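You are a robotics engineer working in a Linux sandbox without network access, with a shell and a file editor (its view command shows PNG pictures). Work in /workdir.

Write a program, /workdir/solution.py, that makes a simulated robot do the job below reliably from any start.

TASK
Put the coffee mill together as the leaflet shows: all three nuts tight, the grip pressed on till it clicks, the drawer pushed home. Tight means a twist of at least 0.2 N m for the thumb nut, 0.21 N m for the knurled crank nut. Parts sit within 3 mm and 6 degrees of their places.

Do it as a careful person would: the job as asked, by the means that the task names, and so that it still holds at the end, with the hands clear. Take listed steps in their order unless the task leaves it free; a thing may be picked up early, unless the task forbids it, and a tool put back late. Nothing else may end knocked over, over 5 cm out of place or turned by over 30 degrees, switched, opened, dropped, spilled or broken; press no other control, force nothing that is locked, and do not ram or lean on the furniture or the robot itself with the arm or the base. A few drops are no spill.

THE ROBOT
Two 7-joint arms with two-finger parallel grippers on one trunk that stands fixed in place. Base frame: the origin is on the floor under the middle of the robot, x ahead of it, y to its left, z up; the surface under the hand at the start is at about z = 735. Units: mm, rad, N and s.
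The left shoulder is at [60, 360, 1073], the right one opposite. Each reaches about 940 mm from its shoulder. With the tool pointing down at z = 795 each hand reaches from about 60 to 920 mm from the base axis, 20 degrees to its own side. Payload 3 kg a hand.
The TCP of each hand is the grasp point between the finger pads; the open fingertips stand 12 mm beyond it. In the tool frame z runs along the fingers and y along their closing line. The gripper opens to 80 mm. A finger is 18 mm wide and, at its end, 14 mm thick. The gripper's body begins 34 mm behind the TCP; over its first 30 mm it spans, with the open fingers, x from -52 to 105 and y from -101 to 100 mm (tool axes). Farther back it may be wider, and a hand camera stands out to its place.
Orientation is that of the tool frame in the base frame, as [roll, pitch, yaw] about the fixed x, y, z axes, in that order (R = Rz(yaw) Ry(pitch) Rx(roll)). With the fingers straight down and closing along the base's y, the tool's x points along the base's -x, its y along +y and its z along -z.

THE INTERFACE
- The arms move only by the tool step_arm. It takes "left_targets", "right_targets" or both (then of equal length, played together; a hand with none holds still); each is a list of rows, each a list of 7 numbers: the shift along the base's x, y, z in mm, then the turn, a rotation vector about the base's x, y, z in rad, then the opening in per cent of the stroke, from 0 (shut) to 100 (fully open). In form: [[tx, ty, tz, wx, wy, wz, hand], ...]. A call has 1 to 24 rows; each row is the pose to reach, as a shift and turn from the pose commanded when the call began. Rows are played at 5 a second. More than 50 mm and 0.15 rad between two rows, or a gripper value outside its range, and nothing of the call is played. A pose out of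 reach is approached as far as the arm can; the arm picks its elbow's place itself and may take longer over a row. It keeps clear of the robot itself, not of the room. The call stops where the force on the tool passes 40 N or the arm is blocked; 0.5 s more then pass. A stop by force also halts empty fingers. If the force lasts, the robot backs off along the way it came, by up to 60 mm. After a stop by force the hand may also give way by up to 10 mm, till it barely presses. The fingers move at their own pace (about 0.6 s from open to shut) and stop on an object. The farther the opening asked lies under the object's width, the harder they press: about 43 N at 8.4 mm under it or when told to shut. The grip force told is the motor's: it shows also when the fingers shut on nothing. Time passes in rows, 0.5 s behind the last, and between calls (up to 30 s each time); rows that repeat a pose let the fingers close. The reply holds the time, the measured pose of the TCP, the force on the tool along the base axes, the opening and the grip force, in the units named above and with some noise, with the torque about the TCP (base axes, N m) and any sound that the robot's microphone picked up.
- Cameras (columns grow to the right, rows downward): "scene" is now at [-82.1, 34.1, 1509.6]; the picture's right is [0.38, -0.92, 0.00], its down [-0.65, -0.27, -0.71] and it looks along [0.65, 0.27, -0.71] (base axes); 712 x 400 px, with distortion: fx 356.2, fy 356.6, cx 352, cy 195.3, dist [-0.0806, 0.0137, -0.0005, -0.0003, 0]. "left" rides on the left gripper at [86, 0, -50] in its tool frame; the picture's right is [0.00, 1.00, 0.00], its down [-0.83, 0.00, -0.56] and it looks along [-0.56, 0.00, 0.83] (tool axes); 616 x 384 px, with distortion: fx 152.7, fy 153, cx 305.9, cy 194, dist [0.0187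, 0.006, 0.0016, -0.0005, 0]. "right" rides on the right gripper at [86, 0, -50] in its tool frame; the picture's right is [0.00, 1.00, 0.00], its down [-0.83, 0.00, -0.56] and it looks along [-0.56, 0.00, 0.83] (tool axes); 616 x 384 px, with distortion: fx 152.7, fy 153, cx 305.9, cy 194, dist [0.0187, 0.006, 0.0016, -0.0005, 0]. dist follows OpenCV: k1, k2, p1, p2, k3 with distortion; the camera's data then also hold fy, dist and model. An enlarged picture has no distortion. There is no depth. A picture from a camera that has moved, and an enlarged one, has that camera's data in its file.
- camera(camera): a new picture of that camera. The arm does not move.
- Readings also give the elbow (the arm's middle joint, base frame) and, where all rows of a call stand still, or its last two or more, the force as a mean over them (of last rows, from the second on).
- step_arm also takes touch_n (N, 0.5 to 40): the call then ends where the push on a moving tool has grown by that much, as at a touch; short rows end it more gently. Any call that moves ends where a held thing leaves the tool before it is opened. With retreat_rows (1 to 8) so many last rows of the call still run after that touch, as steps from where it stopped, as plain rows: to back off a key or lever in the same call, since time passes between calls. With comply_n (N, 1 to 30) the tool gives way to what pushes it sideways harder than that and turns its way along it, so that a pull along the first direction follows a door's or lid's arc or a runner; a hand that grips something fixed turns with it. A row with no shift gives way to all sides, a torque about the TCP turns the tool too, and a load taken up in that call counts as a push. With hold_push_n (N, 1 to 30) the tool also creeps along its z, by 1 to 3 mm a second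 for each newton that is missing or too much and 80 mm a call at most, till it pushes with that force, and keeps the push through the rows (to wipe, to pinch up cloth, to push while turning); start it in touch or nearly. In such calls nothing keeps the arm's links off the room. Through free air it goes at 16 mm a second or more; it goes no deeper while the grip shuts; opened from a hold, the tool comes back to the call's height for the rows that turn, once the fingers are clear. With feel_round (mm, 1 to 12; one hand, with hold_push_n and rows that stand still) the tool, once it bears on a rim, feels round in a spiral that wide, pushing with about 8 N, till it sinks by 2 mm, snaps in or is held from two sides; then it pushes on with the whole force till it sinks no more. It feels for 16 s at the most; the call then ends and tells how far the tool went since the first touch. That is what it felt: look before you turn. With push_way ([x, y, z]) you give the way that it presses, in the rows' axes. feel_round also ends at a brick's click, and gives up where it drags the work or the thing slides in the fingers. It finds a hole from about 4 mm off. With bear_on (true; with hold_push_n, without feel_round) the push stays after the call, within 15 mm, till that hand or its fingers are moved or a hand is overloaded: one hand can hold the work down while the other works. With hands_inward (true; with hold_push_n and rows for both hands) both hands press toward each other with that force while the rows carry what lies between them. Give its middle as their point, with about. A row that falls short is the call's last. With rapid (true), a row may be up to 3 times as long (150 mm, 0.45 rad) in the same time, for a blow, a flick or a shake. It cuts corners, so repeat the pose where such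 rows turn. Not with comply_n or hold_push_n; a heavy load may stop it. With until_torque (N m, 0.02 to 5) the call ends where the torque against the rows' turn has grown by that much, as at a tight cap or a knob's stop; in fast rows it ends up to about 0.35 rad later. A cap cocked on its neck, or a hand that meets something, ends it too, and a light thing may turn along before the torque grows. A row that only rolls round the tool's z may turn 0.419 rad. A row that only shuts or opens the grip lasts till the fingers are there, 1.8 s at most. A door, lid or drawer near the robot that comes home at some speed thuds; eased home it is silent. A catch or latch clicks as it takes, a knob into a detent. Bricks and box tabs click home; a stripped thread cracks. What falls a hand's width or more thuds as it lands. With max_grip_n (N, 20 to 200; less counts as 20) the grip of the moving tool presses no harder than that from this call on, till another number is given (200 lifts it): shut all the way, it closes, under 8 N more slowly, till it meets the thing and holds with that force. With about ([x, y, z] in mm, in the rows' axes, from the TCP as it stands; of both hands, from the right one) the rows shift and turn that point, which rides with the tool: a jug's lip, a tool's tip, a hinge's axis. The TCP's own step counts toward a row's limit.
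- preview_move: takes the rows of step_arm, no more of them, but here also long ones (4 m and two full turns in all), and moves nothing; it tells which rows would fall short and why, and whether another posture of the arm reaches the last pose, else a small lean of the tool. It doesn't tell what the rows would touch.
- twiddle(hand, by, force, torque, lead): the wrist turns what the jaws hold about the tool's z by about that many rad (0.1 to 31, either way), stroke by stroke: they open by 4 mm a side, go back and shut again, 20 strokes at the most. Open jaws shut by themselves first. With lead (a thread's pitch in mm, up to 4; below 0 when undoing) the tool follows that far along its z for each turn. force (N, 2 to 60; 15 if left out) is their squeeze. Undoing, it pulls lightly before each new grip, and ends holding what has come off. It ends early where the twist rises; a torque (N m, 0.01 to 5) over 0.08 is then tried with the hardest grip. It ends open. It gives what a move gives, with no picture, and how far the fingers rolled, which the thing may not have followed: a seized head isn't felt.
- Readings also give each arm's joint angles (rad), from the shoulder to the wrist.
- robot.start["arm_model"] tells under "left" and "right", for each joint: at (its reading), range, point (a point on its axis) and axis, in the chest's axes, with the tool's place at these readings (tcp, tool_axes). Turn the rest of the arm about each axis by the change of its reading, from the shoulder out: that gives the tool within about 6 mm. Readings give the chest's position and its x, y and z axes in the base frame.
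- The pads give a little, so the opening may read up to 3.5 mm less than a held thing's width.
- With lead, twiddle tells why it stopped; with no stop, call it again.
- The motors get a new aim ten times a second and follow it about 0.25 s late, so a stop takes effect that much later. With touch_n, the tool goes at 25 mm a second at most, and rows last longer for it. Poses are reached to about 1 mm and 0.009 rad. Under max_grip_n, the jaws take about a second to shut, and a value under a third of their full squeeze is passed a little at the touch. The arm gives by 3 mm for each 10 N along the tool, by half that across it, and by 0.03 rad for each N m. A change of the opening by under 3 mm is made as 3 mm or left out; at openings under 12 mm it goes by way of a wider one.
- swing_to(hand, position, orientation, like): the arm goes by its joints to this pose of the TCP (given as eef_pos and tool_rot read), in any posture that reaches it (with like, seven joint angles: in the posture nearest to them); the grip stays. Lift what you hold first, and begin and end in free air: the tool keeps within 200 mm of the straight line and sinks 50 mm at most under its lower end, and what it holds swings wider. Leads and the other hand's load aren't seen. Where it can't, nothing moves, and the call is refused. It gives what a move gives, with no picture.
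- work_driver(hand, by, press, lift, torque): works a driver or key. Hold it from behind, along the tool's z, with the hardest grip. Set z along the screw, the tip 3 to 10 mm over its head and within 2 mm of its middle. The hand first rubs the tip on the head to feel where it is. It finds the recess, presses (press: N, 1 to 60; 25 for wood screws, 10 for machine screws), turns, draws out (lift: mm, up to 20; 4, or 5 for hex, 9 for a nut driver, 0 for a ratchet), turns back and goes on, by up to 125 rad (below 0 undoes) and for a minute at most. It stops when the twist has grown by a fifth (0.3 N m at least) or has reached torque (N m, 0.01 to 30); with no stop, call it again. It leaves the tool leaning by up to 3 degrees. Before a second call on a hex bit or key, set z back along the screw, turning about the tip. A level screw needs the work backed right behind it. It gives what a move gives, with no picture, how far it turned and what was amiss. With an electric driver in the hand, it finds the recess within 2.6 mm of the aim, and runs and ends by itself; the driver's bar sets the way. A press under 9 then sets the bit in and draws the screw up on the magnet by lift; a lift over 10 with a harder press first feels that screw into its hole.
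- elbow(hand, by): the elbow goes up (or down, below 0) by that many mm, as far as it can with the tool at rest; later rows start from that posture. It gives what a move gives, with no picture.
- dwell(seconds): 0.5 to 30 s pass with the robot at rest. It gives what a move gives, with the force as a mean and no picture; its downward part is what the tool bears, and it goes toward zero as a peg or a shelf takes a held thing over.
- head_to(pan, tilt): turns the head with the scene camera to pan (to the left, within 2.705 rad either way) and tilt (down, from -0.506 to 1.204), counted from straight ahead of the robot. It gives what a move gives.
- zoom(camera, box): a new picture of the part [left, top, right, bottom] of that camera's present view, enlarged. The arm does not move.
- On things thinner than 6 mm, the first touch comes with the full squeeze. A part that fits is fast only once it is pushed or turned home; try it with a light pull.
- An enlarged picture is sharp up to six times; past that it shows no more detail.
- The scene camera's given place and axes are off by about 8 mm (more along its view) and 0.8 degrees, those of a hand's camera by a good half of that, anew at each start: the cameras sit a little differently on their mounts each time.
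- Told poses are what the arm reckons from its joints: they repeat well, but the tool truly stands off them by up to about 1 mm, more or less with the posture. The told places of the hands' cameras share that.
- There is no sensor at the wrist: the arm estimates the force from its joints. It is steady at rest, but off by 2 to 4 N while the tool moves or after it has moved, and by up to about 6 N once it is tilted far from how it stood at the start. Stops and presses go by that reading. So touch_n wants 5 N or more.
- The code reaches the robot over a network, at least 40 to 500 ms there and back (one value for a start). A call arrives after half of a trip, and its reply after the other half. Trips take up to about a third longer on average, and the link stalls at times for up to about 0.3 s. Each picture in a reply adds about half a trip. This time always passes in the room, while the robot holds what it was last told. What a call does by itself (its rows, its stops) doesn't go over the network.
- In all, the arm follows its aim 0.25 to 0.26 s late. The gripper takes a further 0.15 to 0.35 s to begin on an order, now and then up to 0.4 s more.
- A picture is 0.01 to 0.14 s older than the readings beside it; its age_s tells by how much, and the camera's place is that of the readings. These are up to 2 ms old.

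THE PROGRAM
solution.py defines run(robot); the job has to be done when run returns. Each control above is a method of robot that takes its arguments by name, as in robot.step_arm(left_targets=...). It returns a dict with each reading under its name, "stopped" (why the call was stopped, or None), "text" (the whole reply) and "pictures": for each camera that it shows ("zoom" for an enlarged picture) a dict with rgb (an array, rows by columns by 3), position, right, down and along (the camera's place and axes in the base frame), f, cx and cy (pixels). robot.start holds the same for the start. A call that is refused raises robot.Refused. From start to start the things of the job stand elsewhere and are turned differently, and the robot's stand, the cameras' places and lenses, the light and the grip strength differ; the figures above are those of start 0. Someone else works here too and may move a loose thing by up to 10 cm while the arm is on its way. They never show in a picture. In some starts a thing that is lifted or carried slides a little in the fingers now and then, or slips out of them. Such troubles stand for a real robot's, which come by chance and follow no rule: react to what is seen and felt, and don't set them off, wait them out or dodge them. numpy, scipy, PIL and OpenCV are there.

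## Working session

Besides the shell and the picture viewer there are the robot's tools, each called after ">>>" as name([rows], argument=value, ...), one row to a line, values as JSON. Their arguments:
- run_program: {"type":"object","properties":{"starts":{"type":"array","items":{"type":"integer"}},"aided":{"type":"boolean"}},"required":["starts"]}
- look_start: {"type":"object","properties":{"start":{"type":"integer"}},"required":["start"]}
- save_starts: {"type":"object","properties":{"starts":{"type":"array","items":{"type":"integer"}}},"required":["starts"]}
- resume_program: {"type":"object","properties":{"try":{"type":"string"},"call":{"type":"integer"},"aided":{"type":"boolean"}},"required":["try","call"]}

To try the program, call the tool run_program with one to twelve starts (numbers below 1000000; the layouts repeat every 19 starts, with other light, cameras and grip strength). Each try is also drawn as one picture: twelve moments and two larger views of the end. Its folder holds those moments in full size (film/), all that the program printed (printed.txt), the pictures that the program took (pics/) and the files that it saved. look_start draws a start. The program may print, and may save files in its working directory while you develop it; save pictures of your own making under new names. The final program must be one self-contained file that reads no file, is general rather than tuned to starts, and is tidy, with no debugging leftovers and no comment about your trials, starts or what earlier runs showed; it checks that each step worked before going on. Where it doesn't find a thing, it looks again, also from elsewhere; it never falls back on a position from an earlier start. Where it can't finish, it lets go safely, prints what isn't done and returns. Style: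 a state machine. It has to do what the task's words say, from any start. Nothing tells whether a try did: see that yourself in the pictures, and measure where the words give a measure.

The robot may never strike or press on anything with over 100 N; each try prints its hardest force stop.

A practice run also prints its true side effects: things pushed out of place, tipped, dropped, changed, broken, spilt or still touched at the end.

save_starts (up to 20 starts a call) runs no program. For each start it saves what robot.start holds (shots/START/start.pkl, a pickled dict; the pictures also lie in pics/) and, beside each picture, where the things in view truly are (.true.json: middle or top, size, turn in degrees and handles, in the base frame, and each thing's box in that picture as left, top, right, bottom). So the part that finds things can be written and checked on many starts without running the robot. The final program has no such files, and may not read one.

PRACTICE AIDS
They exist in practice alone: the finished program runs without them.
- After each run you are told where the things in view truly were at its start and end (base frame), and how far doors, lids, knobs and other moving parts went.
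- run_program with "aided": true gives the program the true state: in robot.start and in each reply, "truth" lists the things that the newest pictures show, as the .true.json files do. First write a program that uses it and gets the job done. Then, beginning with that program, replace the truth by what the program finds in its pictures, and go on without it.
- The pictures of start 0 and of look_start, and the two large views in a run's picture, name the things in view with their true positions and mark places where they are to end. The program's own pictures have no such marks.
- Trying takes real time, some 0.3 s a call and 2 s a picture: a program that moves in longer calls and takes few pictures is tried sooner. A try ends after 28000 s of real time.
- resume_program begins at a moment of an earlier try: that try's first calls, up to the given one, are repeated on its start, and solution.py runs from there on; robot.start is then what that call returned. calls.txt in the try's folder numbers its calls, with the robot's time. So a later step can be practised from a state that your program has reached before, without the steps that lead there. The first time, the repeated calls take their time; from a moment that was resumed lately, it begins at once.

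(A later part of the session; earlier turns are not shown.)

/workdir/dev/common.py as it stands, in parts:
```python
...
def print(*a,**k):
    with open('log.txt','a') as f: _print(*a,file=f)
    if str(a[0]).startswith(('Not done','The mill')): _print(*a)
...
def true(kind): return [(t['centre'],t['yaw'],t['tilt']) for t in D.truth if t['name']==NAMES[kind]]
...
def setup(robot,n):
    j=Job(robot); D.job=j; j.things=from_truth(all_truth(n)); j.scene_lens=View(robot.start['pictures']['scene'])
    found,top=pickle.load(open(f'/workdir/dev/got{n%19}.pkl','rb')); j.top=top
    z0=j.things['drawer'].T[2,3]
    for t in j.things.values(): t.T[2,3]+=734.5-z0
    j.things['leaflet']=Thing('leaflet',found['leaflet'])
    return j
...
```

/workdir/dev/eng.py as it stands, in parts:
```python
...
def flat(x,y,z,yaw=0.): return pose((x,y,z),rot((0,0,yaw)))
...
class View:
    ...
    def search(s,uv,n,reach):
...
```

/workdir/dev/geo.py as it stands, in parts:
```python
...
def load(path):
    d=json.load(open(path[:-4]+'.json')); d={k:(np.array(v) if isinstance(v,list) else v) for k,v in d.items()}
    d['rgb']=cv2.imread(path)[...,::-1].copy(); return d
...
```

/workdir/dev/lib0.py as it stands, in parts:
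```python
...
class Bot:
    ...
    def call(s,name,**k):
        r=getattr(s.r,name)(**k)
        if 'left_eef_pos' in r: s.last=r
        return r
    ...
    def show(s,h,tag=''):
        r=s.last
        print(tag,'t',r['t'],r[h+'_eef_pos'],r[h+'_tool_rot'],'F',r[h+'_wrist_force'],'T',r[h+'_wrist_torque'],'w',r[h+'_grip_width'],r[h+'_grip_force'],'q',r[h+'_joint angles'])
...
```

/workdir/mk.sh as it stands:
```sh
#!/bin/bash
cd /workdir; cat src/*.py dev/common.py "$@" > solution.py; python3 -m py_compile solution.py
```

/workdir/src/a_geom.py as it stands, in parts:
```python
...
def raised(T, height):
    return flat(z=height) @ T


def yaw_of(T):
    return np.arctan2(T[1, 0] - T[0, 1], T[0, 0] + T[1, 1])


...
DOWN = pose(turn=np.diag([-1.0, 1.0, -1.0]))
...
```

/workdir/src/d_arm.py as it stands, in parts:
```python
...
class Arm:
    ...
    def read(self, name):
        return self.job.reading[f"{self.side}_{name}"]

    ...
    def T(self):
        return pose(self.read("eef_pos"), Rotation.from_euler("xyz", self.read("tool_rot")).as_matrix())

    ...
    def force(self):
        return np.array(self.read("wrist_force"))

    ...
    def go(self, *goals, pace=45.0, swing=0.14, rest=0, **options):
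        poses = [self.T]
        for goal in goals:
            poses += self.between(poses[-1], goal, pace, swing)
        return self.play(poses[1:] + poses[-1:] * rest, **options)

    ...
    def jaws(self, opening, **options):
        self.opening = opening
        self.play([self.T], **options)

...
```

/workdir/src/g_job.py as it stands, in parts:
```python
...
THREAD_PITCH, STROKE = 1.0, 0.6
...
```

View /tmp/rec.png

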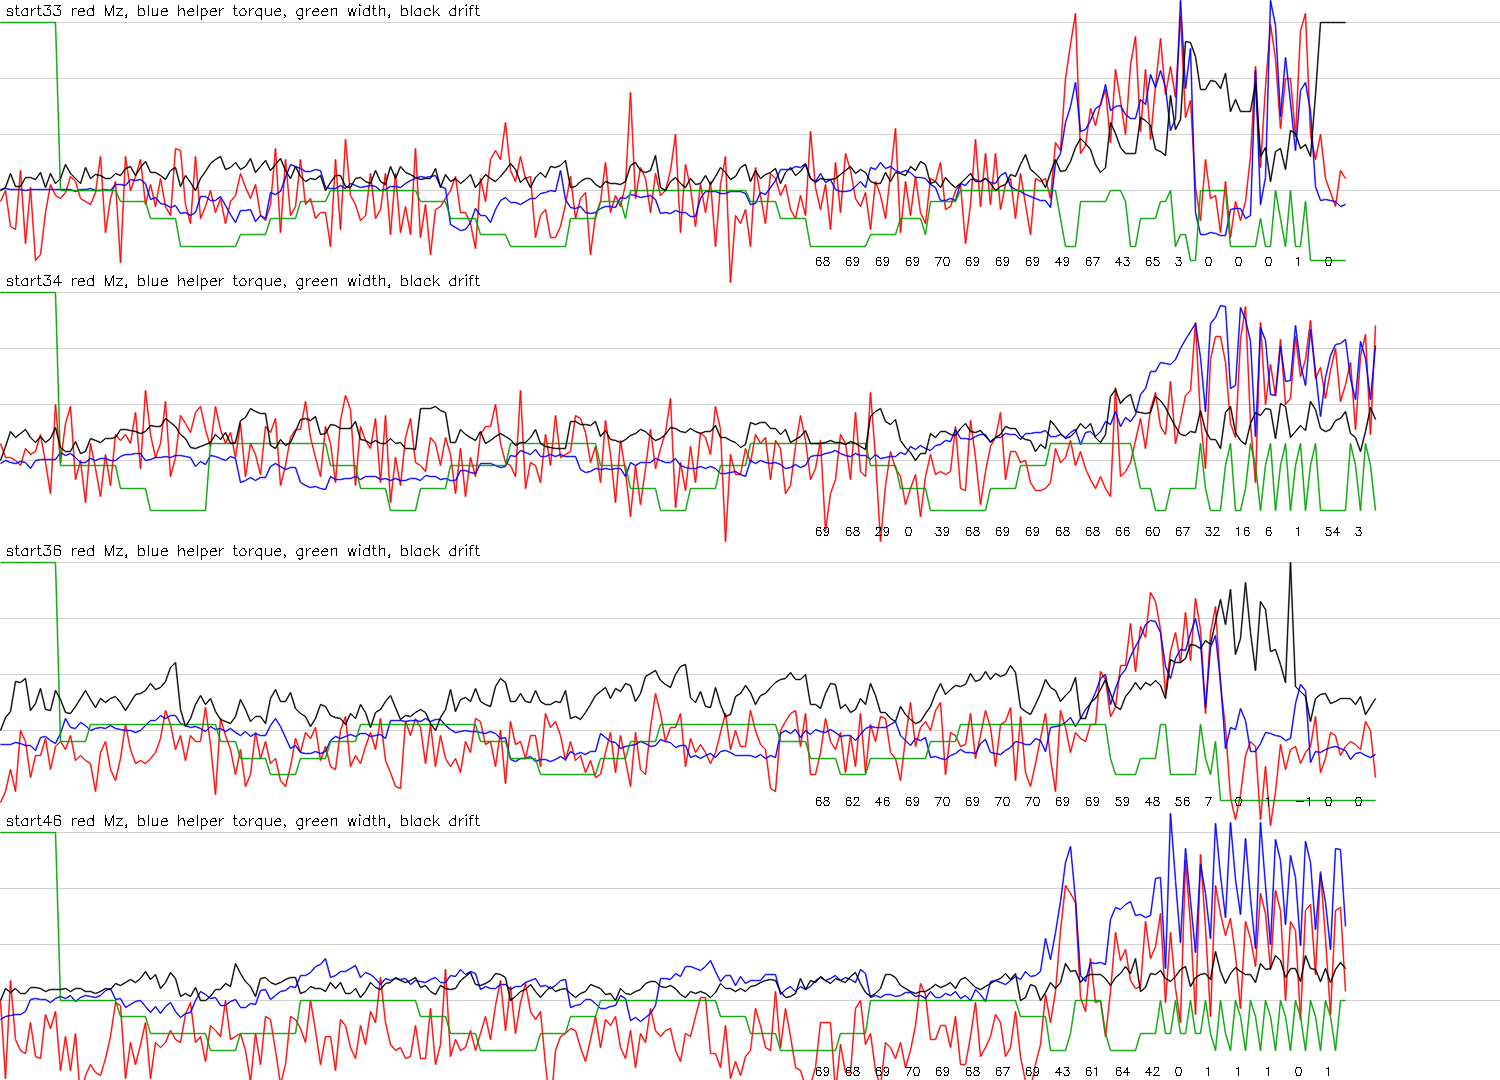

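```bash
cd /workdir && python3 - <<'E'
import pickle,json
for d in ('33','46','34'):
    R=pickle.load(open(f'runs/053_start{d}/rec.pkl','rb'))
    for r in R:
        if r['tag']=='truth' and 29<=r['s']<=38: print(d,r['s'],r['y'],r['z'])
t=json.load(open('shots/0/pics/000_scene.true.json'))
print(t.keys())
for x in t['things']:
    if 'crank' in x['name']: print(x)
E
cat dev/e_meas3.py; ls runs/053_start46 | head -30; sed -n 700,735p runs/053_start46/calls.txt | cut -c1-260; grep -n "TRUE" runs/053_start46/log.txt | tail -4
```

```text
33 29 {'case': [-2.0], 'spindle': [152.0], 'crank': [-112.0], 'knurled': [-115.0]} [([616.0, 408.0, 914.0], -115.0, 1)]
33 30 {'case': [-2.0], 'spindle': [151.0], 'crank': [-112.0], 'knurled': [176.0]} [([615.0, 408.0, 913.0], 176.0, 1)]
33 31 {'case': [-2.0], 'spindle': [150.0], 'crank': [-112.0], 'knurled': [107.0]} [([616.0, 408.0, 913.0], 107.0, 1)]
33 32 {'case': [-2.0], 'spindle': [151.0], 'crank': [-110.0], 'knurled': [40.0]} [([616.0, 408.0, 913.0], 40.0, 1)]
33 33 {'case': [-2.0], 'spindle': [149.0], 'crank': [-112.0], 'knurled': [-11.0]} [([616.0, 408.0, 913.0], -11.0, 1)]
33 34 {'case': [-2.0], 'spindle': [150.0], 'crank': [-111.0], 'knurled': [-77.0]} [([615.0, 408.0, 913.0], -77.0, 0)]
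33 35 {'case': [-2.0], 'spindle': [148.0], 'crank': [-112.0], 'knurled': [-121.0]} [([615.0, 408.0, 913.0], -121.0, 1)]
33 36 {'case': [-2.0], 'spindle': [149.0], 'crank': [-111.0], 'knurled': [175.0]} [([615.0, 408.0, 913.0], 175.0, 0)]
33 37 {'case': [3.0], 'spindle': [-131.0], 'crank': [-30.0], 'knurled': [-107.0]} [([608.0, 413.0, 913.0], -107.0, 1)]
33 38 {'case': [3.0], 'spindle': [166.0], 'crank': [-93.0], 'knurled': [-170.0]} [([608.0, 413.0, 913.0], -170.0, 1)]
33 29 {'case': [-25.0], 'spindle': [-4.0], 'crank': [99.0], 'knurled': [22.0]} [([617.0, 474.0, 913.0], 22.0, 1)]
33 30 {'case': [-25.0], 'spindle': [-4.0], 'crank': [99.0], 'knurled': [22.0]} [([617.0, 474.0, 913.0], 22.0, 1)]
33 31 {'case': [-25.0], 'spindle': [-4.0], 'crank': [99.0], 'knurled': [22.0]} [([617.0, 474.0, 913.0], 22.0, 1)]
33 29 {'case': [-34.0], 'spindle': [159.0], 'crank': [-98.0], 'knurled': [-176.0]} [([630.0, 496.0, 913.0], -176.0, 2)]
33 30 {'case': [-34.0], 'spindle': [40.0], 'crank': [143.0], 'knurled': [65.0]} [([631.0, 496.0, 913.0], 65.0, 2)]
33 31 {'case': [-34.0], 'spindle': [-63.0], 'crank': [40.0], 'knurled': [-38.0]} [([633.0, 500.0, 914.0], -38.0, 3)]
46 29 {'case': [2.0], 'spindle': [161.0], 'crank': [-103.0], 'knurled': [7.0]} [([483.0, 437.0, 914.0], 7.0, 1)]
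46 30 {'case': [2.0], 'spindle': [160.0], 'crank': [-102.0], 'knurled': [-60.0]} [([483.0, 437.0, 913.0], -60.0, 1)]
46 31 {'case': [2.0], 'spindle': [158.0], 'crank': [-104.0], 'knurled': [-129.0]} [([483.0, 437.0, 913.0], -129.0, 1)]
46 32 {'case': [2.0], 'spindle': [158.0], 'crank': [-103.0], 'knurled': [163.0]} [([483.0, 437.0, 913.0], 163.0, 1)]
46 33 {'case': [2.0], 'spindle': [158.0], 'crank': [-103.0], 'knurled': [120.0]} [([483.0, 437.0, 913.0], 120.0, 1)]
46 34 {'case': [2.0], 'spindle': [159.0], 'crank': [-102.0], 'knurled': [60.0]} [([483.0, 437.0, 913.0], 60.0, 1)]
46 35 {'case': [2.0], 'spindle': [157.0], 'crank': [-104.0], 'knurled': [-6.0]} [([483.0, 437.0, 913.0], -6.0, 1)]
46 36 {'case': [2.0], 'spindle': [157.0], 'crank': [-103.0], 'knurled': [-47.0]} [([483.0, 437.0, 913.0], -47.0, 1)]
46 37 {'case': [2.0], 'spindle': [157.0], 'crank': [-103.0], 'knurled': [-47.0]} [([483.0, 437.0, 913.0], -47.0, 1)]
46 38 {'case': [2.0], 'spindle': [156.0], 'crank': [-103.0], 'knurled': [-48.0]} [([483.0, 437.0, 913.0], -48.0, 1)]
34 29 {'case': [-176.0], 'spindle': [-28.0], 'crank': [-115.0], 'knurled': [-128.0]} [([668.0, 393.0, 914.0], -128.0, 0)]
34 30 {'case': [-176.0], 'spindle': [-29.0], 'crank': [-115.0], 'knurled': [164.0]} [([668.0, 393.0, 914.0], 164.0, 1)]
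34 31 {'case': [-176.0], 'spindle': [-30.0], 'crank': [-115.0], 'knurled': [95.0]} [([668.0, 393.0, 914.0], 95.0, 1)]
34 32 {'case': [-176.0], 'spindle': [-30.0], 'crank': [-114.0], 'knurled': [27.0]} [([668.0, 393.0, 914.0], 27.0, 1)]
34 33 {'case': [-176.0], 'spindle': [-32.0], 'crank': [-114.0], 'knurled': [-41.0]} [([668.0, 393.0, 913.0], -41.0, 0)]
34 34 {'case': [-176.0], 'spindle': [-31.0], 'crank': [-113.0], 'knurled': [-108.0]} [([668.0, 393.0, 913.0], -108.0, 1)]
34 35 {'case': [-176.0], 'spindle': [-33.0], 'crank': [-113.0], 'knurled': [-174.0]} [([668.0, 393.0, 913.0], -174.0, 1)]
34 36 {'case': [-176.0], 'spindle': [-33.0], 'crank': [-114.0], 'knurled': [125.0]} [([667.0, 393.0, 913.0], 125.0, 1)]
34 37 {'case': [-176.0], 'spindle': [-34.0], 'crank': [-114.0], 'knurled': [58.0]} [([668.0, 394.0, 913.0], 58.0, 0)]
34 38 {'case': [-176.0], 'spindle': [-34.0], 'crank': [-114.0], 'knurled': [26.0]} [([668.0, 394.0, 913.0], 26.0, 0)]
dict_keys(['time_s', 'things'])
{'name': 'mill crank', 'centre': [684.0, 20.0, 748.0], 'size': [103.0, 22.0, 27.0], 'yaw': -81.0, 'tilt': 0, 'foot_top_z': [735.0, 762.0], 'box': [438, 207, 474, 219]}
{'name': 'knurled crank nut', 'centre': [610.0, 280.0, 745.0], 'size': [30.0, 29.0, 20.0], 'yaw': -130.0, 'tilt': 0, 'foot_top_z': [735.0, 755.0], 'box': [359, 202, 370, 211]}
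{'name': 'crank grip', 'centre': [571.0, 121.0, 752.0], 'size': [31.0, 31.0, 34.0], 'yaw': 9.0, 'tilt': 0, 'foot_top_z': [735.0, 769.0], 'box': [408, 222, 419, 236]}
def run(robot):
    st=pickle.load(open('/workdir/shots/57/start.pkl','rb')); robot.start.update(st)
    j=setup(robot,57); j.call('dwell',seconds=.5)
    for a in j.arms: a.opening=a.width; show(a,a.side)
    main,helper=sorted(j.arms,key=lambda a:-a.width)
    def yaws():
        j.call('camera',camera=main.side)
        return {k:[t[1] for t in true(k)] for k in('case','spindle','crank','knurled')}
    def series(n,sec=0.5):
        out=[]
        for _ in range(n): j.call('dwell',seconds=sec); out.append(main.read('wrist_torque')[2])
        return np.array(out)
    print(yaws(),true('knurled'),'free',series(4))
    G=raised(main.T,-32); main.opening=41
    print('down',main.go(G,pace=5,touch_n=9))
    for stroke in range(4):
        main.go(G@flat(yaw=-0.6)); print('free',series(3)); main.jaws(0); print('gripped',main.width,yaws())
        for k in range(1,13):
            main.go(G@flat(z=0.03*k,yaw=-0.6+0.1*k)); first=main.read('wrist_torque')[2]; hf=helper.force; s=series(2)
            print(f'   {stroke} hand {np.degrees(yaw_of(inv(G)@main.T)):.1f} first {first:.2f}',s,'helper',hf,yaws())
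        main.jaws(41); print('open',yaws())
    main.go(G); main.go(raised(main.T,40),pace=12)
calls.txt
f030_ring.pkl
f032_ring.pkl
f035_ring.pkl
f037_ring.pkl
f040_ring.pkl
f041_x.pkl
f044_ring.pkl
f047_x.pkl
f048_ring.pkl
f051_spindle.pkl
f053_spindle.pkl
f055_spindle.pkl
f058_spindle.pkl
f060_spindle.pkl
f063_spindle.pkl
f064_x.pkl
f068_spindle.pkl
f071_x.pkl
f072_spindle.pkl
f075_hopper.pkl
f077_hopper.pkl
f081_hopper.pkl
f083_hopper.pkl
f084_x.pkl
f090_hopper.pkl
f093_x.pkl
f094_hopper.pkl
f097_bridge.pkl
f099_bridge.pkl
700 1547.9 s step_arm
701 1549.2 s step_arm
702 1550.3 s step_arm
703 1551.5 s step_arm
704 1552.8 s step_arm
705 1554.0 s step_arm
706 1555.4 s step_arm
707 1555.7 s zoom
708 1558.4 s step_arm
709 1559.8 s step_arm
710 1561.0 s step_arm
711 1562.2 s step_arm
712 1563.4 s step_arm
713 1564.6 s step_arm
714 1565.8 s step_arm
715 1567.0 s step_arm
716 1568.2 s step_arm
717 1568.5 s zoom
718 1571.3 s step_arm
719 1572.7 s step_arm
720 1573.9 s step_arm
721 1575.1 s step_arm
722 1576.3 s step_arm
723 1577.5 s step_arm
724 1578.7 s step_arm
725 1579.9 s step_arm
726 1581.3 s step_arm
727 1581.6 s zoom
728 1584.4 s step_arm
729 1585.8 s step_arm
730 1587.0 s step_arm
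731 1588.2 s step_arm
732 1589.4 s step_arm
733 1590.6 s step_arm
734 1591.8 s step_arm
735 1593.0 s step_arm
324:   SPOT 317 crank [644.72   6.1 ] TRUE [([634.0, 8.0, 748.0], 13.0, 0)]
573:   SPOT 340 crank [635.34   8.16] TRUE [([634.0, 8.0, 748.0], 13.0, 0)]
839:   TRUE [([523.0, 437.0, 902.0], -3.0, 5)] case [([483.0, 438.0, 808.0], 2.0, 0)] crank [([523.0, 437.0, 902.0], -3.0, 5)]
897:   TRUE [([483.0, 437.0, 913.0], -52.0, 1)] case [([483.0, 438.0, 808.0], 2.0, 0)] crank [([474.0, 399.0, 904.0], -104.0, 1)]
```

```bash
cd /workdir && cat src/b_parts.py; cat runs/053_start46/printed.txt | tail -30; ls runs/053_start46/ | grep -v '^[fo][0-9]'
```

```text
# ---------------------------------------------------------------- the mill's parts (mm, origin in the foot)

TABLE = 734.5
FLOOR, WALL, DECK, SHOULDER, POST_X, CRANK_ARM, BLOCK = 12.7, 53.7, 80.5, 126.7, 60.0, 81.7, 14.0


class Card(Solid):
    """The leaflet: a tent card that is known by its rim and the lines of its printed grid."""

    SLOPE = np.array([0, 0.438, 0.899])

    def __init__(self):
        super().__init__(*[Box(212, (14 * k, 195 - 4.5 * k), (29 * k, 29 * k + 29)) for k in range(10)])

    def outline(self, eye, gap):
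        lines = [((-201, v), (201, v)) for v in (10, 98, 184, 271)] + [((-210, 0), (210, 0))]
        lines += [((u, 10), (u, 271)) for u in (-210, -201, -100.5, 0, 100.5, 201, 210)]
        return np.vstack([segment(*[(u, 0, 0) + v * self.SLOPE for u, v in line], 2 * gap) for line in lines])


SHAPES = dict(
    case=Solid(
        Solid(Box(78.8, 64.8, (0, FLOOR)), Box(65.9, WALL, (FLOOR, 52.4)), Box(73.9, 57.8, (52.4, DECK)),
              *[Placed(Turned([(6.4, DECK), (6.4, SHOULDER), (3, SHOULDER), (3, 146.3), (2, 147.3)]), flat(x))
                for x in (-POST_X, POST_X)],
              holes=[Box(29.6, (-WALL, 41), (FLOOR, 52.4)), Box(28.5, 4.6, (66, DECK)),
                     Turned([(16.5, 52.4), (16.5, 66), (21.6, 66), (21.6, DECK)])]),
        Solid(Box(20, 8.4, (54, 62.3)), holes=[rod(4.6, 54, 62.3)])),
    ring=Solid(rod(21, 0, 27), Box(27.6, 3.6, (0, 13)), holes=[Turned([(14.5, 0), (17.2, 27)])]),
    spindle=Solid(Turned([(4, -8), (4, 0), (13.3, 0), (7.1, 27), (6, 27), (6, 93.6)]),
                  Box(3.4, 3.4, (93.6, 105)), Turned([(3, 105), (3, 117.2), (2, 118.2)])),
    leaflet=Card(),
    block=Solid(Box(35, 35, (0, BLOCK))),
    hopper=Solid(Turned([(29.4, 0), (29.4, 2), (24.8, 2), (24.8, 14.7), (37.2, 24), (42.85, 33), (44.85, 45)], smooth=(4, 5)),
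                 holes=[Turned([(21.8, 0), (21.8, 15.4), (33.7, 24), (40.1, 33), (42.9, 45)], smooth=(2, 3))]),
    bridge=Solid(Box(71, 10.8, (0, 10)), rod(9.8, 10, 10.4),
                 holes=[rod(6.5, 0, 10.4), *[Placed(rod(4.1, 0, 10), flat(x)) for x in (-POST_X, POST_X)]]),
    thumb=Solid(Turned([(8.5, 0), (8.5, 3.9), (12.5, 3.9), (13.3, 5), (13.3, 14), (12.3, 15)]), holes=[rod(3.3, 0, 15)]),
    crank=Solid(Box(10.9, 10.9, (0, 11.9)), Box((10.9, 90.2), 6.55, (0, 8.8)),
                Placed(Turned([(4, 8.8), (4, 25.8), (2.8, 27)]), flat(CRANK_ARM)), holes=[Box(4.2, 4.2, (0, 11.9))]),
    knurled=Solid(Turned([(9, 0), (9, 3.7), (14.6, 5.4), (14.6, 15.6), (13.6, 16.7), (7, 19.8), (1, 20)], smooth=(3, 4, 5, 6)),
                  holes=[rod(3.2, 0, 12)]),
    grip=Solid(Turned([(10.5, 0), (10.5, 7.9), (15.3, 17), (15.55, 24.6), (14.5, 29.6), (10.6, 32.5), (4, 34.2)],
                      smooth=(1, 2, 3, 4, 5, 6))),
    drawer=Solid(Box(28.3, (0, 91.4), (0, 37.5)), Box(32.7, (-8.4, 0), (0.5, 38.6)),
                 Placed(Turned([(5, 8.4), (5, 15.6), (9.5, 19.5), (9.5, 26.4), (8, 28.6)]),
                        pose((0, 0, 20.6), rot((PI / 2, 0, 0)))),
                 holes=[Box(25.4, (3.1, 88), (2.6, 37.5))]))


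def hand_shape(opening):
    """The gripper in its tool frame."""
    half = opening / 2
    fingers = [Box(width, sorted((side * (half + near), side * (half + far))), z)
               for side in (-1, 1)
               for width, near, far, z in ((9, 0, 14.5, (-5.5, 12)), (10, 7, 20, (-14, -5.5)),
                                           (10.5, 12, 26.5, (-24, -14)), (10.5, 8, 26.5, (-34, -24)))]
    return Solid(*fingers, Box(21, 102, (-60, -34)), Box(31, 104, (-105, -60)), Box((-52, -21), 16, (-80, -37)),
                 Box((68, 106), 15, (-78, -37)), Box((21, 70), 9, (-105, -62)), Box(46, 104, (-160, -98)))


SHAPES["helper"] = hand_shape(0)
SHAPES["stand"] = Solid(SHAPES["block"], Placed(SHAPES["spindle"], flat(z=BLOCK)))


def pad_edges(opening):
    """The crisp edges of both finger pads that the hand's camera sees."""
    x, top, mid, groove, deep = 8.8, -5.4, 3.38, 2.19, 1.57
    rim = [(x, 7, top), (x, 0, top), (groove, 0, top), (0, deep, top), (-groove, 0, top), (-x, 0, top), (-x, 7, top)]
    lines = list(zip(rim, rim[1:])) + [
        ((x, deep, mid), (x, 0, mid + groove)), ((x, deep, mid), (x, 0, mid - groove)),
        ((6.89, 0.5, 11.3), (6.89, 8, 11.3)), ((-x, 0, top), (-x, 0, mid - groove)),
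        ((x, 9.51, top + 1), (x, 9.51, 9)), ((x, 14.23, top + 1), (x, 14.23, 9))]
    found = []
    for side in (-1, 1):
        for line in lines:
            a, b = (np.array(line) + (0, opening / 2, 0)) * (1, side, 1)
            found.append(segment(a + 0.3 * unit(b - a), b - 0.3 * unit(b - a), 0.5))
    return np.vstack(found)
Not done: grip, drawer, laying the crank along the bridge
calls.txt
film
film.png
log.txt
pics
printed.txt
rec.pkl
solution.py
spot317.pkl
spot340.pkl
survey.pkl
v314.pkl
v315.pkl
v316.pkl
v317.pkl
v337.pkl
v338.pkl
v339.pkl
v340.pkl
```

>>> save_starts(starts=[28,33,34,36,43,46])

```text
shots/28: start.pkl, pics/000_scene.true.json, pics/000_right.true.json, pics/000_left.true.json
shots/33: start.pkl, pics/000_scene.true.json, pics/000_right.true.json, pics/000_left.true.json
shots/34: start.pkl, pics/000_scene.true.json, pics/000_right.true.json, pics/000_left.true.json
shots/36: start.pkl, pics/000_scene.true.json, pics/000_right.true.json, pics/000_left.true.json
shots/43: start.pkl, pics/000_scene.true.json, pics/000_right.true.json, pics/000_left.true.json
shots/46: start.pkl, pics/000_scene.true.json, pics/000_right.true.json, pics/000_left.true.json
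```

```bash
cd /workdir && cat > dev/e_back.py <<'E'
def run(robot):
    n=int(open('/workdir/dev/N').read())
    st=pickle.load(open(f'/workdir/shots/{n}/start.pkl','rb')); robot.start.update(st)
    j=setup(robot,n); j.call('dwell',seconds=.5)
    for a in j.arms: a.opening=a.width; show(a,a.side)
    arm,helper=sorted(j.arms,key=lambda a:-a.width)
    middle=arm.T@flat(yaw=-STROKE); middle=flat(*middle[:3,3],yaw_of(middle@DOWN))@DOWN; wide=41.2
    rad=(helper.T-middle)[:2,3]; tan=np.array([rad[1],-rad[0]])/np.linalg.norm(rad)
    def twist(): return helper.force[:2]@tan*.085
    def truth():
        j.call('zoom',camera=arm.side,box=[200.,100.,420.,330.])
        y={k:true(k)[0] for k in('case','spindle','crank','knurled')}
        return y['knurled'][1]-y['spindle'][1],y
    last,y=truth(); print(y); total=still=0
    for s in range(14):
        arm.go(middle@flat(yaw=-STROKE)); arm.jaws(0); idle=twist(); H=[];W=[arm.width];F=[]; M=[]
        for k in range(1,7):
            stop=arm.go(arm.T@flat(z=.04,yaw=0.2),swing=.12); H.append(twist()-idle); W.append(arm.width); F.append(np.linalg.norm(arm.force[:2])); M.append(arm.read('wrist_torque')[2])
            if stop or H[-1]>0.5 or abs(np.diff(W)).sum()>1.2: break
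            if H[-1]>0.15:
                arm.go(arm.T@flat(yaw=-0.15),swing=.12); arm.go(arm.T@flat(yaw=0.12),swing=.12)
        arm.go(arm.T@flat(yaw=-0.15),swing=.12); d=inv(middle)@arm.T; f=arm.force
        arm.jaws(wide)
        now,y=truth(); turned=(last-now+180)%360-180; last=now; total+=turned
        print(s,'turned',turned,'total',total,'H',np.array(H),'M',np.array(M),'W',np.array(W),'F',np.array(F).round(0),'off',d[:3,3],f,y)
        middle=middle@flat(z=turned/360)
        still+=turned<8
        if still>=5 or arm.width<20: break
    arm.go(middle); arm.go(raised(arm.T,40),pace=12)
E
echo 46 > dev/N; ./mk.sh dev/e_back.py
```

```text
(no output)
```

>>> resume_program(try="053_start46", call=717, aided=true)

```text
start 46: the program ran to its end; ended at 1783 s after 170 calls; force stops 0; side effects: none; picture: runs/055_start46/film.png
truly, at the start (base frame, mm): coffee mill case middle [483.0, 439.0, 808.0], turned 2.0 degrees; ring burr middle [442.0, 641.0, 748.0], turned 166.0 degrees; burr spindle middle [554.0, 575.0, 804.0], turned -64.0 degrees; brass mill hopper middle [699.0, 640.0, 757.0], turned -15.0 degrees; bearing bridge middle [461.0, 805.0, 740.0], turned -30.0 degrees; mill crank middle [456.0, 57.0, 748.0], turned 82.0 degrees; wooden mill drawer middle [709.0, 310.0, 754.0], turned 43.0 degrees; thumb nut middle [705.0, 477.0, 742.0], turned -146.0 degrees; thumb nut middle [520.0, 88.0, 742.0], turned -140.0 degrees; knurled crank nut middle [419.0, 186.0, 745.0], turned -142.0 degrees; crank grip middle [530.0, -54.0, 752.0], turned 2.0 degrees; spindle block middle [554.0, 575.0, 742.0], turned -64.0 degrees; table up button middle [345.0, -10.0, 692.0], slid to -0.0 (shut 0.0, open 2.0); table down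 button middle [345.0, -53.0, 692.0], slid to -0.0 (shut 0.0, open 2.0); sit-stand table top middle [696.0, 395.0, 688.0], slid to -0.0 (shut 0.0, open 400.0)
truly, at the end (base frame, mm): coffee mill case middle [483.0, 438.0, 808.0], turned 2.0 degrees; ring burr middle [483.0, 438.0, 814.0], turned -178.0 degrees; burr spindle middle [483.0, 438.0, 852.0], turned 156.0 degrees; brass mill hopper middle [482.0, 437.0, 837.0], turned -74.0 degrees; bearing bridge middle [483.0, 438.0, 866.0], turned 2.0 degrees; mill crank middle [475.0, 398.0, 904.0], turned -102.0 degrees; wooden mill drawer middle [709.0, 310.0, 754.0], turned 43.0 degrees; thumb nut middle [423.0, 436.0, 878.0], turned -156.0 degrees; thumb nut middle [543.0, 441.0, 878.0], turned -146.0 degrees; knurled crank nut middle [483.0, 437.0, 913.0], turned -64.0 degrees; crank grip middle [530.0, -54.0, 752.0], turned 2.0 degrees; spindle block middle [554.0, 575.0, 742.0], turned -64.0 degrees; sit-stand table top middle [696.0, 395.0, 688.0], slid to -0.0 (shut 0.0, open 400.0); table up button middle [345.0, -10.0, 692.0], slid to -0.0 (shut 0.0, open 2.0)
truly, parts that move: table up button slides from 0 (shut) to 2 (open) mm: -0 at the start, -0 to -0 on the way, -0 at the end; table down button slides from 0 (shut) to 2 (open) mm: -0 at the start, -0 to -0 on the way, -0 at the end; sit-stand table top slides from 0 (shut) to 400 (open) mm: -0 at the start, -0 to -0 on the way, -0 at the end
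```

```bash
cd /workdir && cat runs/055_start46/log.txt | cut -c1-420
```

```text
[1] left t 1570.0 [484.4 440.  919.3] yaw -152.50 tilt [0.32 0.11] F [1.4 3.4 2.1] M [-0.61, 0.35, -0.05] w 40.9 0.1
[1] right t 1570.0 [440.2 358.3 903.2] yaw 62.07 tilt [  0.23 -51.22] F [-2.7 -1.   2.9] M [-0.16, -0.13, 0.02] w 0.0 22.3
{'case': ([483.0, 438.0, 808.0], 2.0, 0), 'spindle': ([483.0, 438.0, 852.0], 158.0, 1), 'crank': ([474.0, 398.0, 903.0], -104.0, 2), 'knurled': ([483.0, 437.0, 913.0], -129.0, 1)}
0 turned 68.0 total 68.0 H [-0.01  0.01  0.02  0.03 -0.03  0.05] M [-0.04 -0.12 -0.1  -0.16 -0.25 -0.14] W [28.7 28.7 28.7 28.7 28.7 28.7 28.7] F [2. 2. 2. 3. 3. 2.] off [-0.15 -0.49  0.2 ] [0.4 1.8 1.3] {'case': ([483.0, 438.0, 808.0], 2.0, 0), 'spindle': ([482.0, 438.0, 852.0], 166.0, 1), 'crank': ([479.0, 397.0, 904.0], -94.0, 1), 'knurled': ([482.0, 436.0, 913.0], 171.0, 1)}
1 turned 60.0 total 128.0 H [0.04 0.09 0.07 0.07 0.09 0.14] M [-0.1  -0.16 -0.19  0.1  -0.07  0.11] W [28.1 28.1 28.1 28.1 28.1 28.1 28.1] F [4. 3. 2. 3. 3. 4.] off [-0.25  0.59  0.31] [1.6 0.2 1.1] {'case': ([483.0, 438.0, 808.0], 2.0, 0), 'spindle': ([482.0, 438.0, 852.0], 164.0, 1), 'crank': ([478.0, 397.0, 904.0], -96.0, 1), 'knurled': ([483.0, 437.0, 913.0], 109.0, 1)}
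2 turned 57.0 total 185.0 H [0.1  0.12 0.15 0.1  0.18 0.2 ] M [ 0.11  0.    0.06 -0.05 -0.01  0.08] W [29. 29. 29. 29. 29. 29. 29.] F [1. 2. 2. 1. 3. 3.] off [-0.25  0.59  0.44] [-0.5  1.2  1.6] {'case': ([483.0, 438.0, 808.0], 2.0, 0), 'spindle': ([482.0, 438.0, 852.0], 165.0, 1), 'crank': ([479.0, 397.0, 904.0], -95.0, 1), 'knurled': ([482.0, 437.0, 913.0], 53.0, 1)}
3 turned 43.0 total 228.0 H [0.17 0.33 0.27 0.34 0.32 0.42] M [0.03 0.03 0.16 0.23 0.23 0.29] W [28.7 28.7 28.1 28.1 28.1 28.1 28.1] F [3. 5. 6. 4. 3. 5.] off [-0.31  0.05 -0.11] [-0.7  2.3  2. ] {'case': ([483.0, 438.0, 808.0], 2.0, 0), 'spindle': ([482.0, 438.0, 852.0], 165.0, 1), 'crank': ([479.0, 397.0, 904.0], -95.0, 1), 'knurled': ([482.0, 437.0, 913.0], 10.0, 1)}
4 turned 36.0 total 264.0 H [0.13 0.21 0.36 0.38 0.33 0.34] M [-0.03 -0.03  0.22  0.23  0.23  0.29] W [29.  29.  28.1 28.1 28.1 28.1 28.1] F [3. 3. 6. 6. 6. 4.] off [ 0.4  -0.1  -0.33] [1.3 2.6 0.5] {'case': ([483.0, 438.0, 808.0], 2.0, 0), 'spindle': ([482.0, 438.0, 852.0], 164.0, 1), 'crank': ([479.0, 397.0, 904.0], -96.0, 1), 'knurled': ([483.0, 437.0, 913.0], -27.0, 1)}
5 turned 29.0 total 293.0 H [0.19 0.19 0.3  0.35 0.39 0.49] M [0.15 0.12 0.08 0.23 0.2  0.41] W [29.  29.  28.4 28.1 28.1 28.1 28.4] F [3. 4. 5. 4. 4. 6.] off [-0.59 -0.25 -0.03] [3.5 4.2 2. ] {'case': ([483.0, 438.0, 808.0], 2.0, 0), 'spindle': ([482.0, 438.0, 852.0], 162.0, 1), 'crank': ([477.0, 398.0, 904.0], -97.0, 1), 'knurled': ([483.0, 437.0, 913.0], -58.0, 1)}
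6 turned 1.0 total 294.0 H [0.2  0.4  0.61] M [0.05 0.22 0.26] W [29.  28.7 28.1 28.7] F [2. 4. 8.] off [ 1.51 -0.58 -0.01] [1.7 7.5 2.7] {'case': ([483.0, 438.0, 808.0], 2.0, 0), 'spindle': ([483.0, 438.0, 852.0], 157.0, 1), 'crank': ([474.0, 398.0, 904.0], -102.0, 1), 'knurled': ([483.0, 437.0, 913.0], -64.0, 1)}
7 turned -1.0 total 293.0 H [0.19 0.34 0.6 ] M [0.12 0.27 0.32] W [29.  29.  28.1 28.7] F [4. 2. 3.] off [-1.56  0.27  0.18] [1.4 3.4 2.1] {'case': ([483.0, 438.0, 808.0], 2.0, 0), 'spindle': ([483.0, 438.0, 852.0], 157.0, 1), 'crank': ([475.0, 398.0, 904.0], -101.0, 1), 'knurled': ([483.0, 437.0, 913.0], -63.0, 1)}
8 turned 1.0 total 294.0 H [0.22 0.24 0.58] M [0.01 0.06 0.36] W [29.  29.  28.1 28.7] F [2. 2. 5.] off [-0.05 -0.31 -0.21] [1.9 5.9 1.3] {'case': ([483.0, 438.0, 808.0], 2.0, 0), 'spindle': ([483.0, 438.0, 852.0], 157.0, 1), 'crank': ([475.0, 398.0, 904.0], -102.0, 1), 'knurled': ([483.0, 437.0, 913.0], -64.0, 1)}
9 turned -1.0 total 293.0 H [0.15 0.28 0.49] M [0.06 0.05 0.34] W [29.  29.  28.1 28.7] F [4. 2. 6.] off [ 0.54 -0.06 -0.12] [1.1 4.3 1. ] {'case': ([483.0, 438.0, 808.0], 2.0, 0), 'spindle': ([483.0, 438.0, 852.0], 157.0, 1), 'crank': ([475.0, 398.0, 904.0], -101.0, 1), 'knurled': ([483.0, 437.0, 913.0], -63.0, 1)}
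10 turned 0.0 total 293.0 H [0.19 0.27 0.44] M [0.   0.17 0.45] W [29.  29.  28.1 28.7] F [5. 5. 5.] off [-0.4   0.1   0.09] [0.1 5.3 1. ] {'case': ([483.0, 438.0, 808.0], 2.0, 0), 'spindle': ([483.0, 438.0, 852.0], 156.0, 1), 'crank': ([475.0, 398.0, 904.0], -102.0, 1), 'knurled': ([483.0, 437.0, 913.0], -64.0, 1)}
```

```bash
cd /workdir; cat > /tmp/dump2.py <<'E'
import pickle,sys,numpy as np
from scipy.spatial.transform import Rotation as Ro
np.set_printoptions(precision=1,suppress=True,linewidth=220)
for d,ss in (('33',(32,35,36,37)),('36',(33,36,37,38))):
    R=pickle.load(open(f'runs/053_start{d}/rec.pkl','rb'))
    cut=[k for k,r in enumerate(R) if r['tag']=='truth' and r['s']==-3]
    R=R[:cut[1]] if len(cut)>1 else R
    T0=[r for r in R if r['tag']=='step'][0]['T']; print(d,T0[:3,3],[r['z'] for r in R if r['tag']=='truth' and r['s'] in ss], 'q',R[1]['q'])
    for r in R:
        if r['tag']!='truth' and r['s'] in ss:
            A=r['T'][:3,:3]
            print(r['s'],r['tag'],'d',(r['T']-T0)[:3,3],'tool d',(r['T']-T0)[:3,3]@A,'F tool',np.array(r['F'])@A,'tilt',np.degrees(A[:2,2]),'w',r['w'])
E
python3 /tmp/dump2.py; for f in runs/044_start*/log.txt runs/041_start*/log.txt; do grep -h "stroke 0" $f | python3 -c "
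import sys,re
print(sorted({float(re.search(r'\] ([\d.]+) \[',l[l.index('stroke'):]).group(1)) for l in sys.stdin if re.search(r'\] ([\d.]+) \[',l[l.index('stroke'):])}),end='; ')"; done
```

```text
33 [616.  410.4 923.4] [[([616.0, 408.0, 913.0], 40.0, 1)], [([615.0, 408.0, 913.0], -121.0, 1)], [([615.0, 408.0, 913.0], 175.0, 0)], [([608.0, 413.0, 913.0], -107.0, 1)]] q [-0.035, 0.234, -0.056, 2.176, 0.019, 0.737, -1.703]
32 back d [-0.6 -0.1 -4.1] tool d [-0.1 -0.5  4.1] F tool [ 0.1  0.4 -0.8] tilt [-0.7 -0.5] w 41.0
32 grip d [-0.5  0.4 -4.2] tool d [ 0.4 -0.5  4.2] F tool [ 0.8  0.2 -0.7] tilt [-0.7 -0.5] w 29.0
32 step d [-0.6  0.7 -4.2] tool d [ 0.6 -0.7  4.2] F tool [ 0.1  0.9 -1.2] tilt [-0.6 -0.6] w 29.0
32 step d [-1.1  0.6 -4.2] tool d [ 0.1 -1.2  4.2] F tool [0.8 0.4 0.1] tilt [-0.4 -0.4] w 29.0
32 step d [-0.7  0.2 -4.2] tool d [-0.2 -0.7  4.2] F tool [1.  1.4 0.4] tilt [-0.5 -0.1] w 29.0
32 step d [-0.5  0.3 -4.2] tool d [-0.1 -0.6  4.2] F tool [ 1.6  2.  -1.3] tilt [-0.4 -0.4] w 29.0
32 step d [-0.3  0.3 -4.2] tool d [-0.  -0.4  4.2] F tool [ 2.4  4.1 -0. ] tilt [-0.7 -0.4] w 29.0
32 step d [ 0.   0.1 -4.2] tool d [ 0.1 -0.1  4.2] F tool [ 4.5  1.5 -0.8] tilt [-0.8 -0.2] w 29.0
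32 open d [ 0.   0.2 -4.3] tool d [ 0.1 -0.2  4.3] F tool [ 1.1  0.6 -0.8] tilt [-0.7 -0.3] w 41.0
35 back d [-3.   1.5 -4.8] tool d [ 1.4 -3.1  4.8] F tool [ 0.7  1.3 -0.2] tilt [ 0.1 -0.5] w 40.8
35 grip d [-2.6  1.6 -4.8] tool d [ 1.5 -2.7  4.8] F tool [ 0.9  3.3 -0. ] tilt [ 0.1 -0.5] w 29.0
35 step d [-1.8  1.6 -5.1] tool d [ 1.2 -2.1  5.1] F tool [ 1.9  5.4 -0.5] tilt [-0.1 -0.4] w 29.0
35 step d [-1.2  1.6 -5.1] tool d [ 1.  -1.8  5.1] F tool [ 1.1  8.3 -0.4] tilt [ 0.2 -0.4] w 29.0
35 step d [-0.9  1.2 -4.9] tool d [ 0.5 -1.5  4.9] F tool [ 5.2 10.3 -0.3] tilt [ 0.2 -0.4] w 29.0
35 step d [-1.3  0.  -5. ] tool d [-1.  -0.9  5. ] F tool [ 4.8  8.6 -0.7] tilt [ 0.5 -0.4] w 28.8
35 step d [-1.3  0.2 -4.9] tool d [-1.  -0.9  4.9] F tool [5.2 8.9 0.2] tilt [ 0.1 -0.7] w 28.0
35 step d [-1.3  0.1 -4.9] tool d [-1.2 -0.6  4.9] F tool [4.6 7.6 0.1] tilt [ 0.2 -0.6] w 28.0
35 open d [-1.3 -0.6 -5. ] tool d [-1.4  0.1  5. ] F tool [ 1.5  0.5 -0.7] tilt [ 0.1 -0.2] w 41.0
36 back d [-2.3  2.6 -4.2] tool d [ 2.5 -2.4  4.2] F tool [ 0.3  1.2 -0.7] tilt [-0.1 -0.5] w 41.0
36 grip d [-2.4  2.6 -4. ] tool d [ 2.5 -2.5  4. ] F tool [-0.1  0.9 -0.8] tilt [-0.1 -0.5] w 28.5
36 step d [-0.7  2.5 -4.3] tool d [ 2.3 -1.3  4.3] F tool [ 0.7  4.4 -0.6] tilt [-0.4 -0.2] w 28.5
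36 step d [-0.6  2.4 -4.2] tool d [ 1.9 -1.6  4.2] F tool [ 2.6  5.1 -0.1] tilt [-0.1 -0.2] w 28.5
36 step d [ 0.   2.3 -4.5] tool d [ 1.9 -1.4  4.5] F tool [ 5.5  7.3 -0.2] tilt [-0.1 -0.4] w 28.5
36 step d [ 0.6  1.3 -4.2] tool d [ 1.3 -0.6  4.2] F tool [ 6.5  9.5 -0.2] tilt [ 0.  -0.3] w 28.5
36 step d [ 1.1  0.8 -4.2] tool d [ 1.4 -0.2  4.2] F tool [7.8 7.8 0.4] tilt [ 0.1 -0.4] w 28.8
36 step d [ 1.   0.7 -4.1] tool d [ 1.2 -0.4  4.1] F tool [10.3  8.8 -0.4] tilt [ 0.1 -0.4] w 28.8
36 open d [ 1.7 -0.2 -4.5] tool d [1.5 0.8 4.5] F tool [ 1.9  0.8 -0.3] tilt [0.1 0.1] w 41.8
37 back d [-3.7  2.3 -4.4] tool d [ 2.2 -3.8  4.4] F tool [ 0.7  2.  -1. ] tilt [ 0.1 -0.6] w 41.8
37 grip d [-2.9  2.4 -4.2] tool d [ 2.3 -3.   4.2] F tool [ 0.7  6.2 -0.3] tilt [ 0.2 -0.7] w 29.0
37 step d [-1.7  2.9 -4.4] tool d [ 2.5 -2.4  4.4] F tool [ 4.2  8.2 -0.5] tilt [ 0.3 -0.7] w 29.0
37 step d [-1.2  1.8 -4. ] tool d [ 1.1 -1.9  4. ] F tool [ 3.7 10.  -0.9] tilt [ 0.3 -0.5] w 28.0
37 step d [ 0.1  2.5 -3.5] tool d [ 2.1 -1.4  3.5] F tool [ 6.9 11.   0.2] tilt [ 0.3 -0.5] w 28.2
37 step d [-0.4  5.3 -2. ] tool d [ 3.2 -4.2  2. ] F tool [14.   4.4 -0.9] tilt [ 0.6 -0.1] w 28.2
37 step d [ 1.3  5.1 -1.6] tool d [ 3.7 -3.7  1.6] F tool [16.1  2.3 -0.8] tilt [ 0.7 -0.2] w 27.5
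37 step d [ 0.7  4.7 -1.2] tool d [ 2.1 -4.2  1.2] F tool [7.2 0.7 0.1] tilt [0.6 0.1] w 0.0
37 open d [ 0.1  4.6 -0.9] tool d [ 1.5 -4.3  0.9] F tool [ 1.5  0.5 -0.1] tilt [ 0.8 -0. ] w 41.5
36 [ 666.8 -117.9  922.8] [[([663.0, -117.0, 913.0], -17.0, 1)], [([664.0, -117.0, 913.0], 167.0, 1)], [([664.0, -117.0, 913.0], 111.0, 1)], [([675.0, -94.0, 913.0], -173.0, 1)]] q [0.073, 0.506, 0.342, 1.785, -0.213, 0.892, -2.557]
33 back d [-0.2 -1.5 -5.5] tool d [-0.   1.5  5.5] F tool [-0.3 -0.4  1.1] tilt [-0.6  0.1] w 41.3
33 grip d [-0.3 -1.1 -5.3] tool d [-0.2  1.1  5.3] F tool [-0.1 -1.2  0.9] tilt [-0.6  0.1] w 29.1
33 step d [-0.3 -1.5 -5.3] tool d [0.2 1.5 5.3] F tool [ 0.3 -0.4  0.3] tilt [-0.6  0.3] w 29.1
33 step d [-0.2 -1.4 -5.4] tool d [0.5 1.3 5.4] F tool [-0.6  0.4  1.6] tilt [-0.9  0.2] w 29.1
33 step d [-0.2 -1.  -5.5] tool d [0.6 0.9 5.5] F tool [1.5 1.7 0.9] tilt [-1.   0.2] w 29.1
33 step d [-0.2 -1.2 -5.6] tool d [0.9 0.9 5.6] F tool [ 1.2 -0.5  1. ] tilt [-0.9  0.3] w 29.1
33 step d [-0.1 -1.4 -5.6] tool d [1.2 0.7 5.6] F tool [ 1.3 -0.   1.2] tilt [-1.   0.2] w 29.1
33 step d [-0.5 -1.8 -5.6] tool d [1.6 0.9 5.6] F tool [ 0.9 -0.1  0.9] tilt [-1.   0.2] w 29.1
33 open d [-0.4 -1.6 -5.6] tool d [1.5 0.8 5.6] F tool [ 0.9 -0.8  0.9] tilt [-1.1  0.2] w 41.3
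36 back d [ 1.5  0.4 -5.1] tool d [ 1.5 -0.5  5.1] F tool [1.1 1.3 1.7] tilt [-0.5  0. ] w 41.0
36 grip d [ 1.5  0.5 -5. ] tool d [ 1.5 -0.6  5. ] F tool [1.  1.4 1.6] tilt [-0.5  0. ] w 28.5
36 step d [ 1.2 -0.8 -5.4] tool d [1.4 0.4 5.4] F tool [2.6 2.5 1.3] tilt [-0.4  0.1] w 28.5
36 step d [ 1.3 -1.1 -5.4] tool d [1.7 0.4 5.4] F tool [ 1.2  4.1 -0.4] tilt [-0.4  0.1] w 28.5
36 step d [ 0.9 -1.3 -5.4] tool d [1.5 0.4 5.4] F tool [4.2 3.7 0.1] tilt [-0.4  0. ] w 28.5
36 step d [ 1.1 -1.4 -5.5] tool d [1.8 0.  5.5] F tool [4.1 4.6 0.2] tilt [-0.5 -0. ] w 28.5
36 step d [ 0.1 -1.6 -5.5] tool d [1.5 0.6 5.5] F tool [6.  6.7 0.6] tilt [-0.5  0. ] w 29.1
36 step d [-0.3 -1.1 -5.5] tool d [1.  0.6 5.5] F tool [4.9 4.5 0.7] tilt [-0.5  0.3] w 29.1
36 open d [-0.7 -0.9 -5.5] tool d [0.7 0.9 5.5] F tool [ 0.9 -0.3  0.9] tilt [-0.2  0.2] w 41.0
37 back d [ 2.6  0.5 -4.2] tool d [ 2.6 -0.7  4.2] F tool [-0.1  2.2 -0.8] tilt [-0.4 -0.1] w 41.0
37 grip d [ 2.5  0.4 -4.6] tool d [ 2.5 -0.6  4.6] F tool [-0.2  2.6  0. ] tilt [-0.5 -0. ] w 28.8
37 step d [ 2.4 -0.7 -5. ] tool d [2.5 0.  5. ] F tool [2.  3.4 0.3] tilt [-0.6 -0.1] w 28.2
37 step d [ 2.2 -1.  -4.9] tool d [ 2.4 -0.2  4.9] F tool [2.5 5.  1.6] tilt [-0.4 -0.2] w 28.2
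37 step d [ 1.8 -1.6 -4.6] tool d [2.4 0.1 4.6] F tool [4.8 2.4 0.9] tilt [-0.4 -0.3] w 28.2
37 step d [ 1.6 -2.  -4.9] tool d [2.6 0.  4.9] F tool [6.1 5.6 0.8] tilt [-0.6 -0.3] w 28.2
37 step d [ 1.4 -2.7 -4.9] tool d [ 3.  -0.   4.9] F tool [7.  7.8 1.1] tilt [-0.6 -0.3] w 28.2
37 step d [ 0.3 -3.  -4.7] tool d [2.9 0.5 4.7] F tool [7.6 7.8 0. ] tilt [-0.4 -0.4] w 28.2
37 open d [-0.2 -3.7 -5.1] tool d [3.4 1.3 5.1] F tool [ 1.2 -0.3  1.6] tilt [-0.1 -0.4] w 41.0
38 back d [ 1.9  3.4 -3.8] tool d [ 1.6 -3.6  3.8] F tool [ 0.6 -0.9  0.5] tilt [-0.6 -0. ] w 41.0
38 grip d [ 2.   2.2 -3.9] tool d [ 1.8 -2.4  3.9] F tool [-0.3  2.2 -0.3] tilt [-0.7 -0. ] w 28.8
38 step d [ 2.8  0.8 -4.5] tool d [ 2.5 -1.6  4.5] F tool [ 1.4  6.  -1.3] tilt [-0.7 -0.2] w 29.1
38 step d [ 3.2 -0.2 -4.1] tool d [ 2.9 -1.4  4.1] F tool [5.  6.6 0.2] tilt [-0.4 -0.5] w 28.5
38 step d [ 2.9 -1.  -4.4] tool d [ 2.9 -1.1  4.4] F tool [ 6.   9.4 -0. ] tilt [-0.5 -0.4] w 28.2
38 step d [ 3.2 -2.2 -4.4] tool d [ 3.7 -1.1  4.4] F tool [9.3 7.7 1.3] tilt [-0.6 -0.4] w 28.8
38 step d [ 4.1 -2.2 -2.5] tool d [ 3.8 -2.6  2.5] F tool [12.1  2.6 -1.1] tilt [-0.4 -0.5] w 27.2
38 step d [ 3.3  1.8 -2.9] tool d [-0.8 -3.7  2.9] F tool [ 1.4 -2.4  0.3] tilt [-0.  -0.1] w 0.0
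38 open d [ 3.6  1.9 -3.2] tool d [-0.9 -4.   3.2] F tool [ 0.5 -2.4  0.1] tilt [-0.1 -0.1] w 41.3
[]; []; [28.0, 28.2, 28.5, 28.8, 29.0]; [28.1, 28.5, 28.9, 29.2]; [27.8, 28.1, 28.4, 28.6, 28.9, 29.2]; [27.9, 28.2, 28.4, 28.6, 28.8, 29.0]; [28.1, 28.3, 28.5, 28.8, 29.0, 29.2]; [27.9, 28.1, 28.2, 28.3, 28.5, 28.6, 28.8, 28.9]; [28.1, 28.4, 28.7, 29.0, 29.3]; [27.9, 28.1, 28.3, 28.5, 28.7, 28.9, 29.1]; [28.1, 28.4, 28.7, 29.0]; [28.1, 28.5, 28.9, 29.3]; [27.8, 28.0, 28.2, 28.3, 28.5, 28.6, 28.8, 29.0]; [28.1, 28.3, 28.4, 28.6, 28.7, 28.8, 29.0, 29.1, 29.3]; [28.0, 28.2, 28.5, 28.8, 29.0, 29.2]; []; []; []; []; [28.1, 28.5, 28.9, 29.3]; [28.0, 28.2, 28.4, 28.6, 28.8, 29.0, 29.2]; [28.2, 28.5, 28.8, 29.1]; [28.1, 28.5, 28.9, 29.2]; [28.1, 28.2, 28.3, 28.5, 28.6, 28.8, 28.9, 29.1]; 
```

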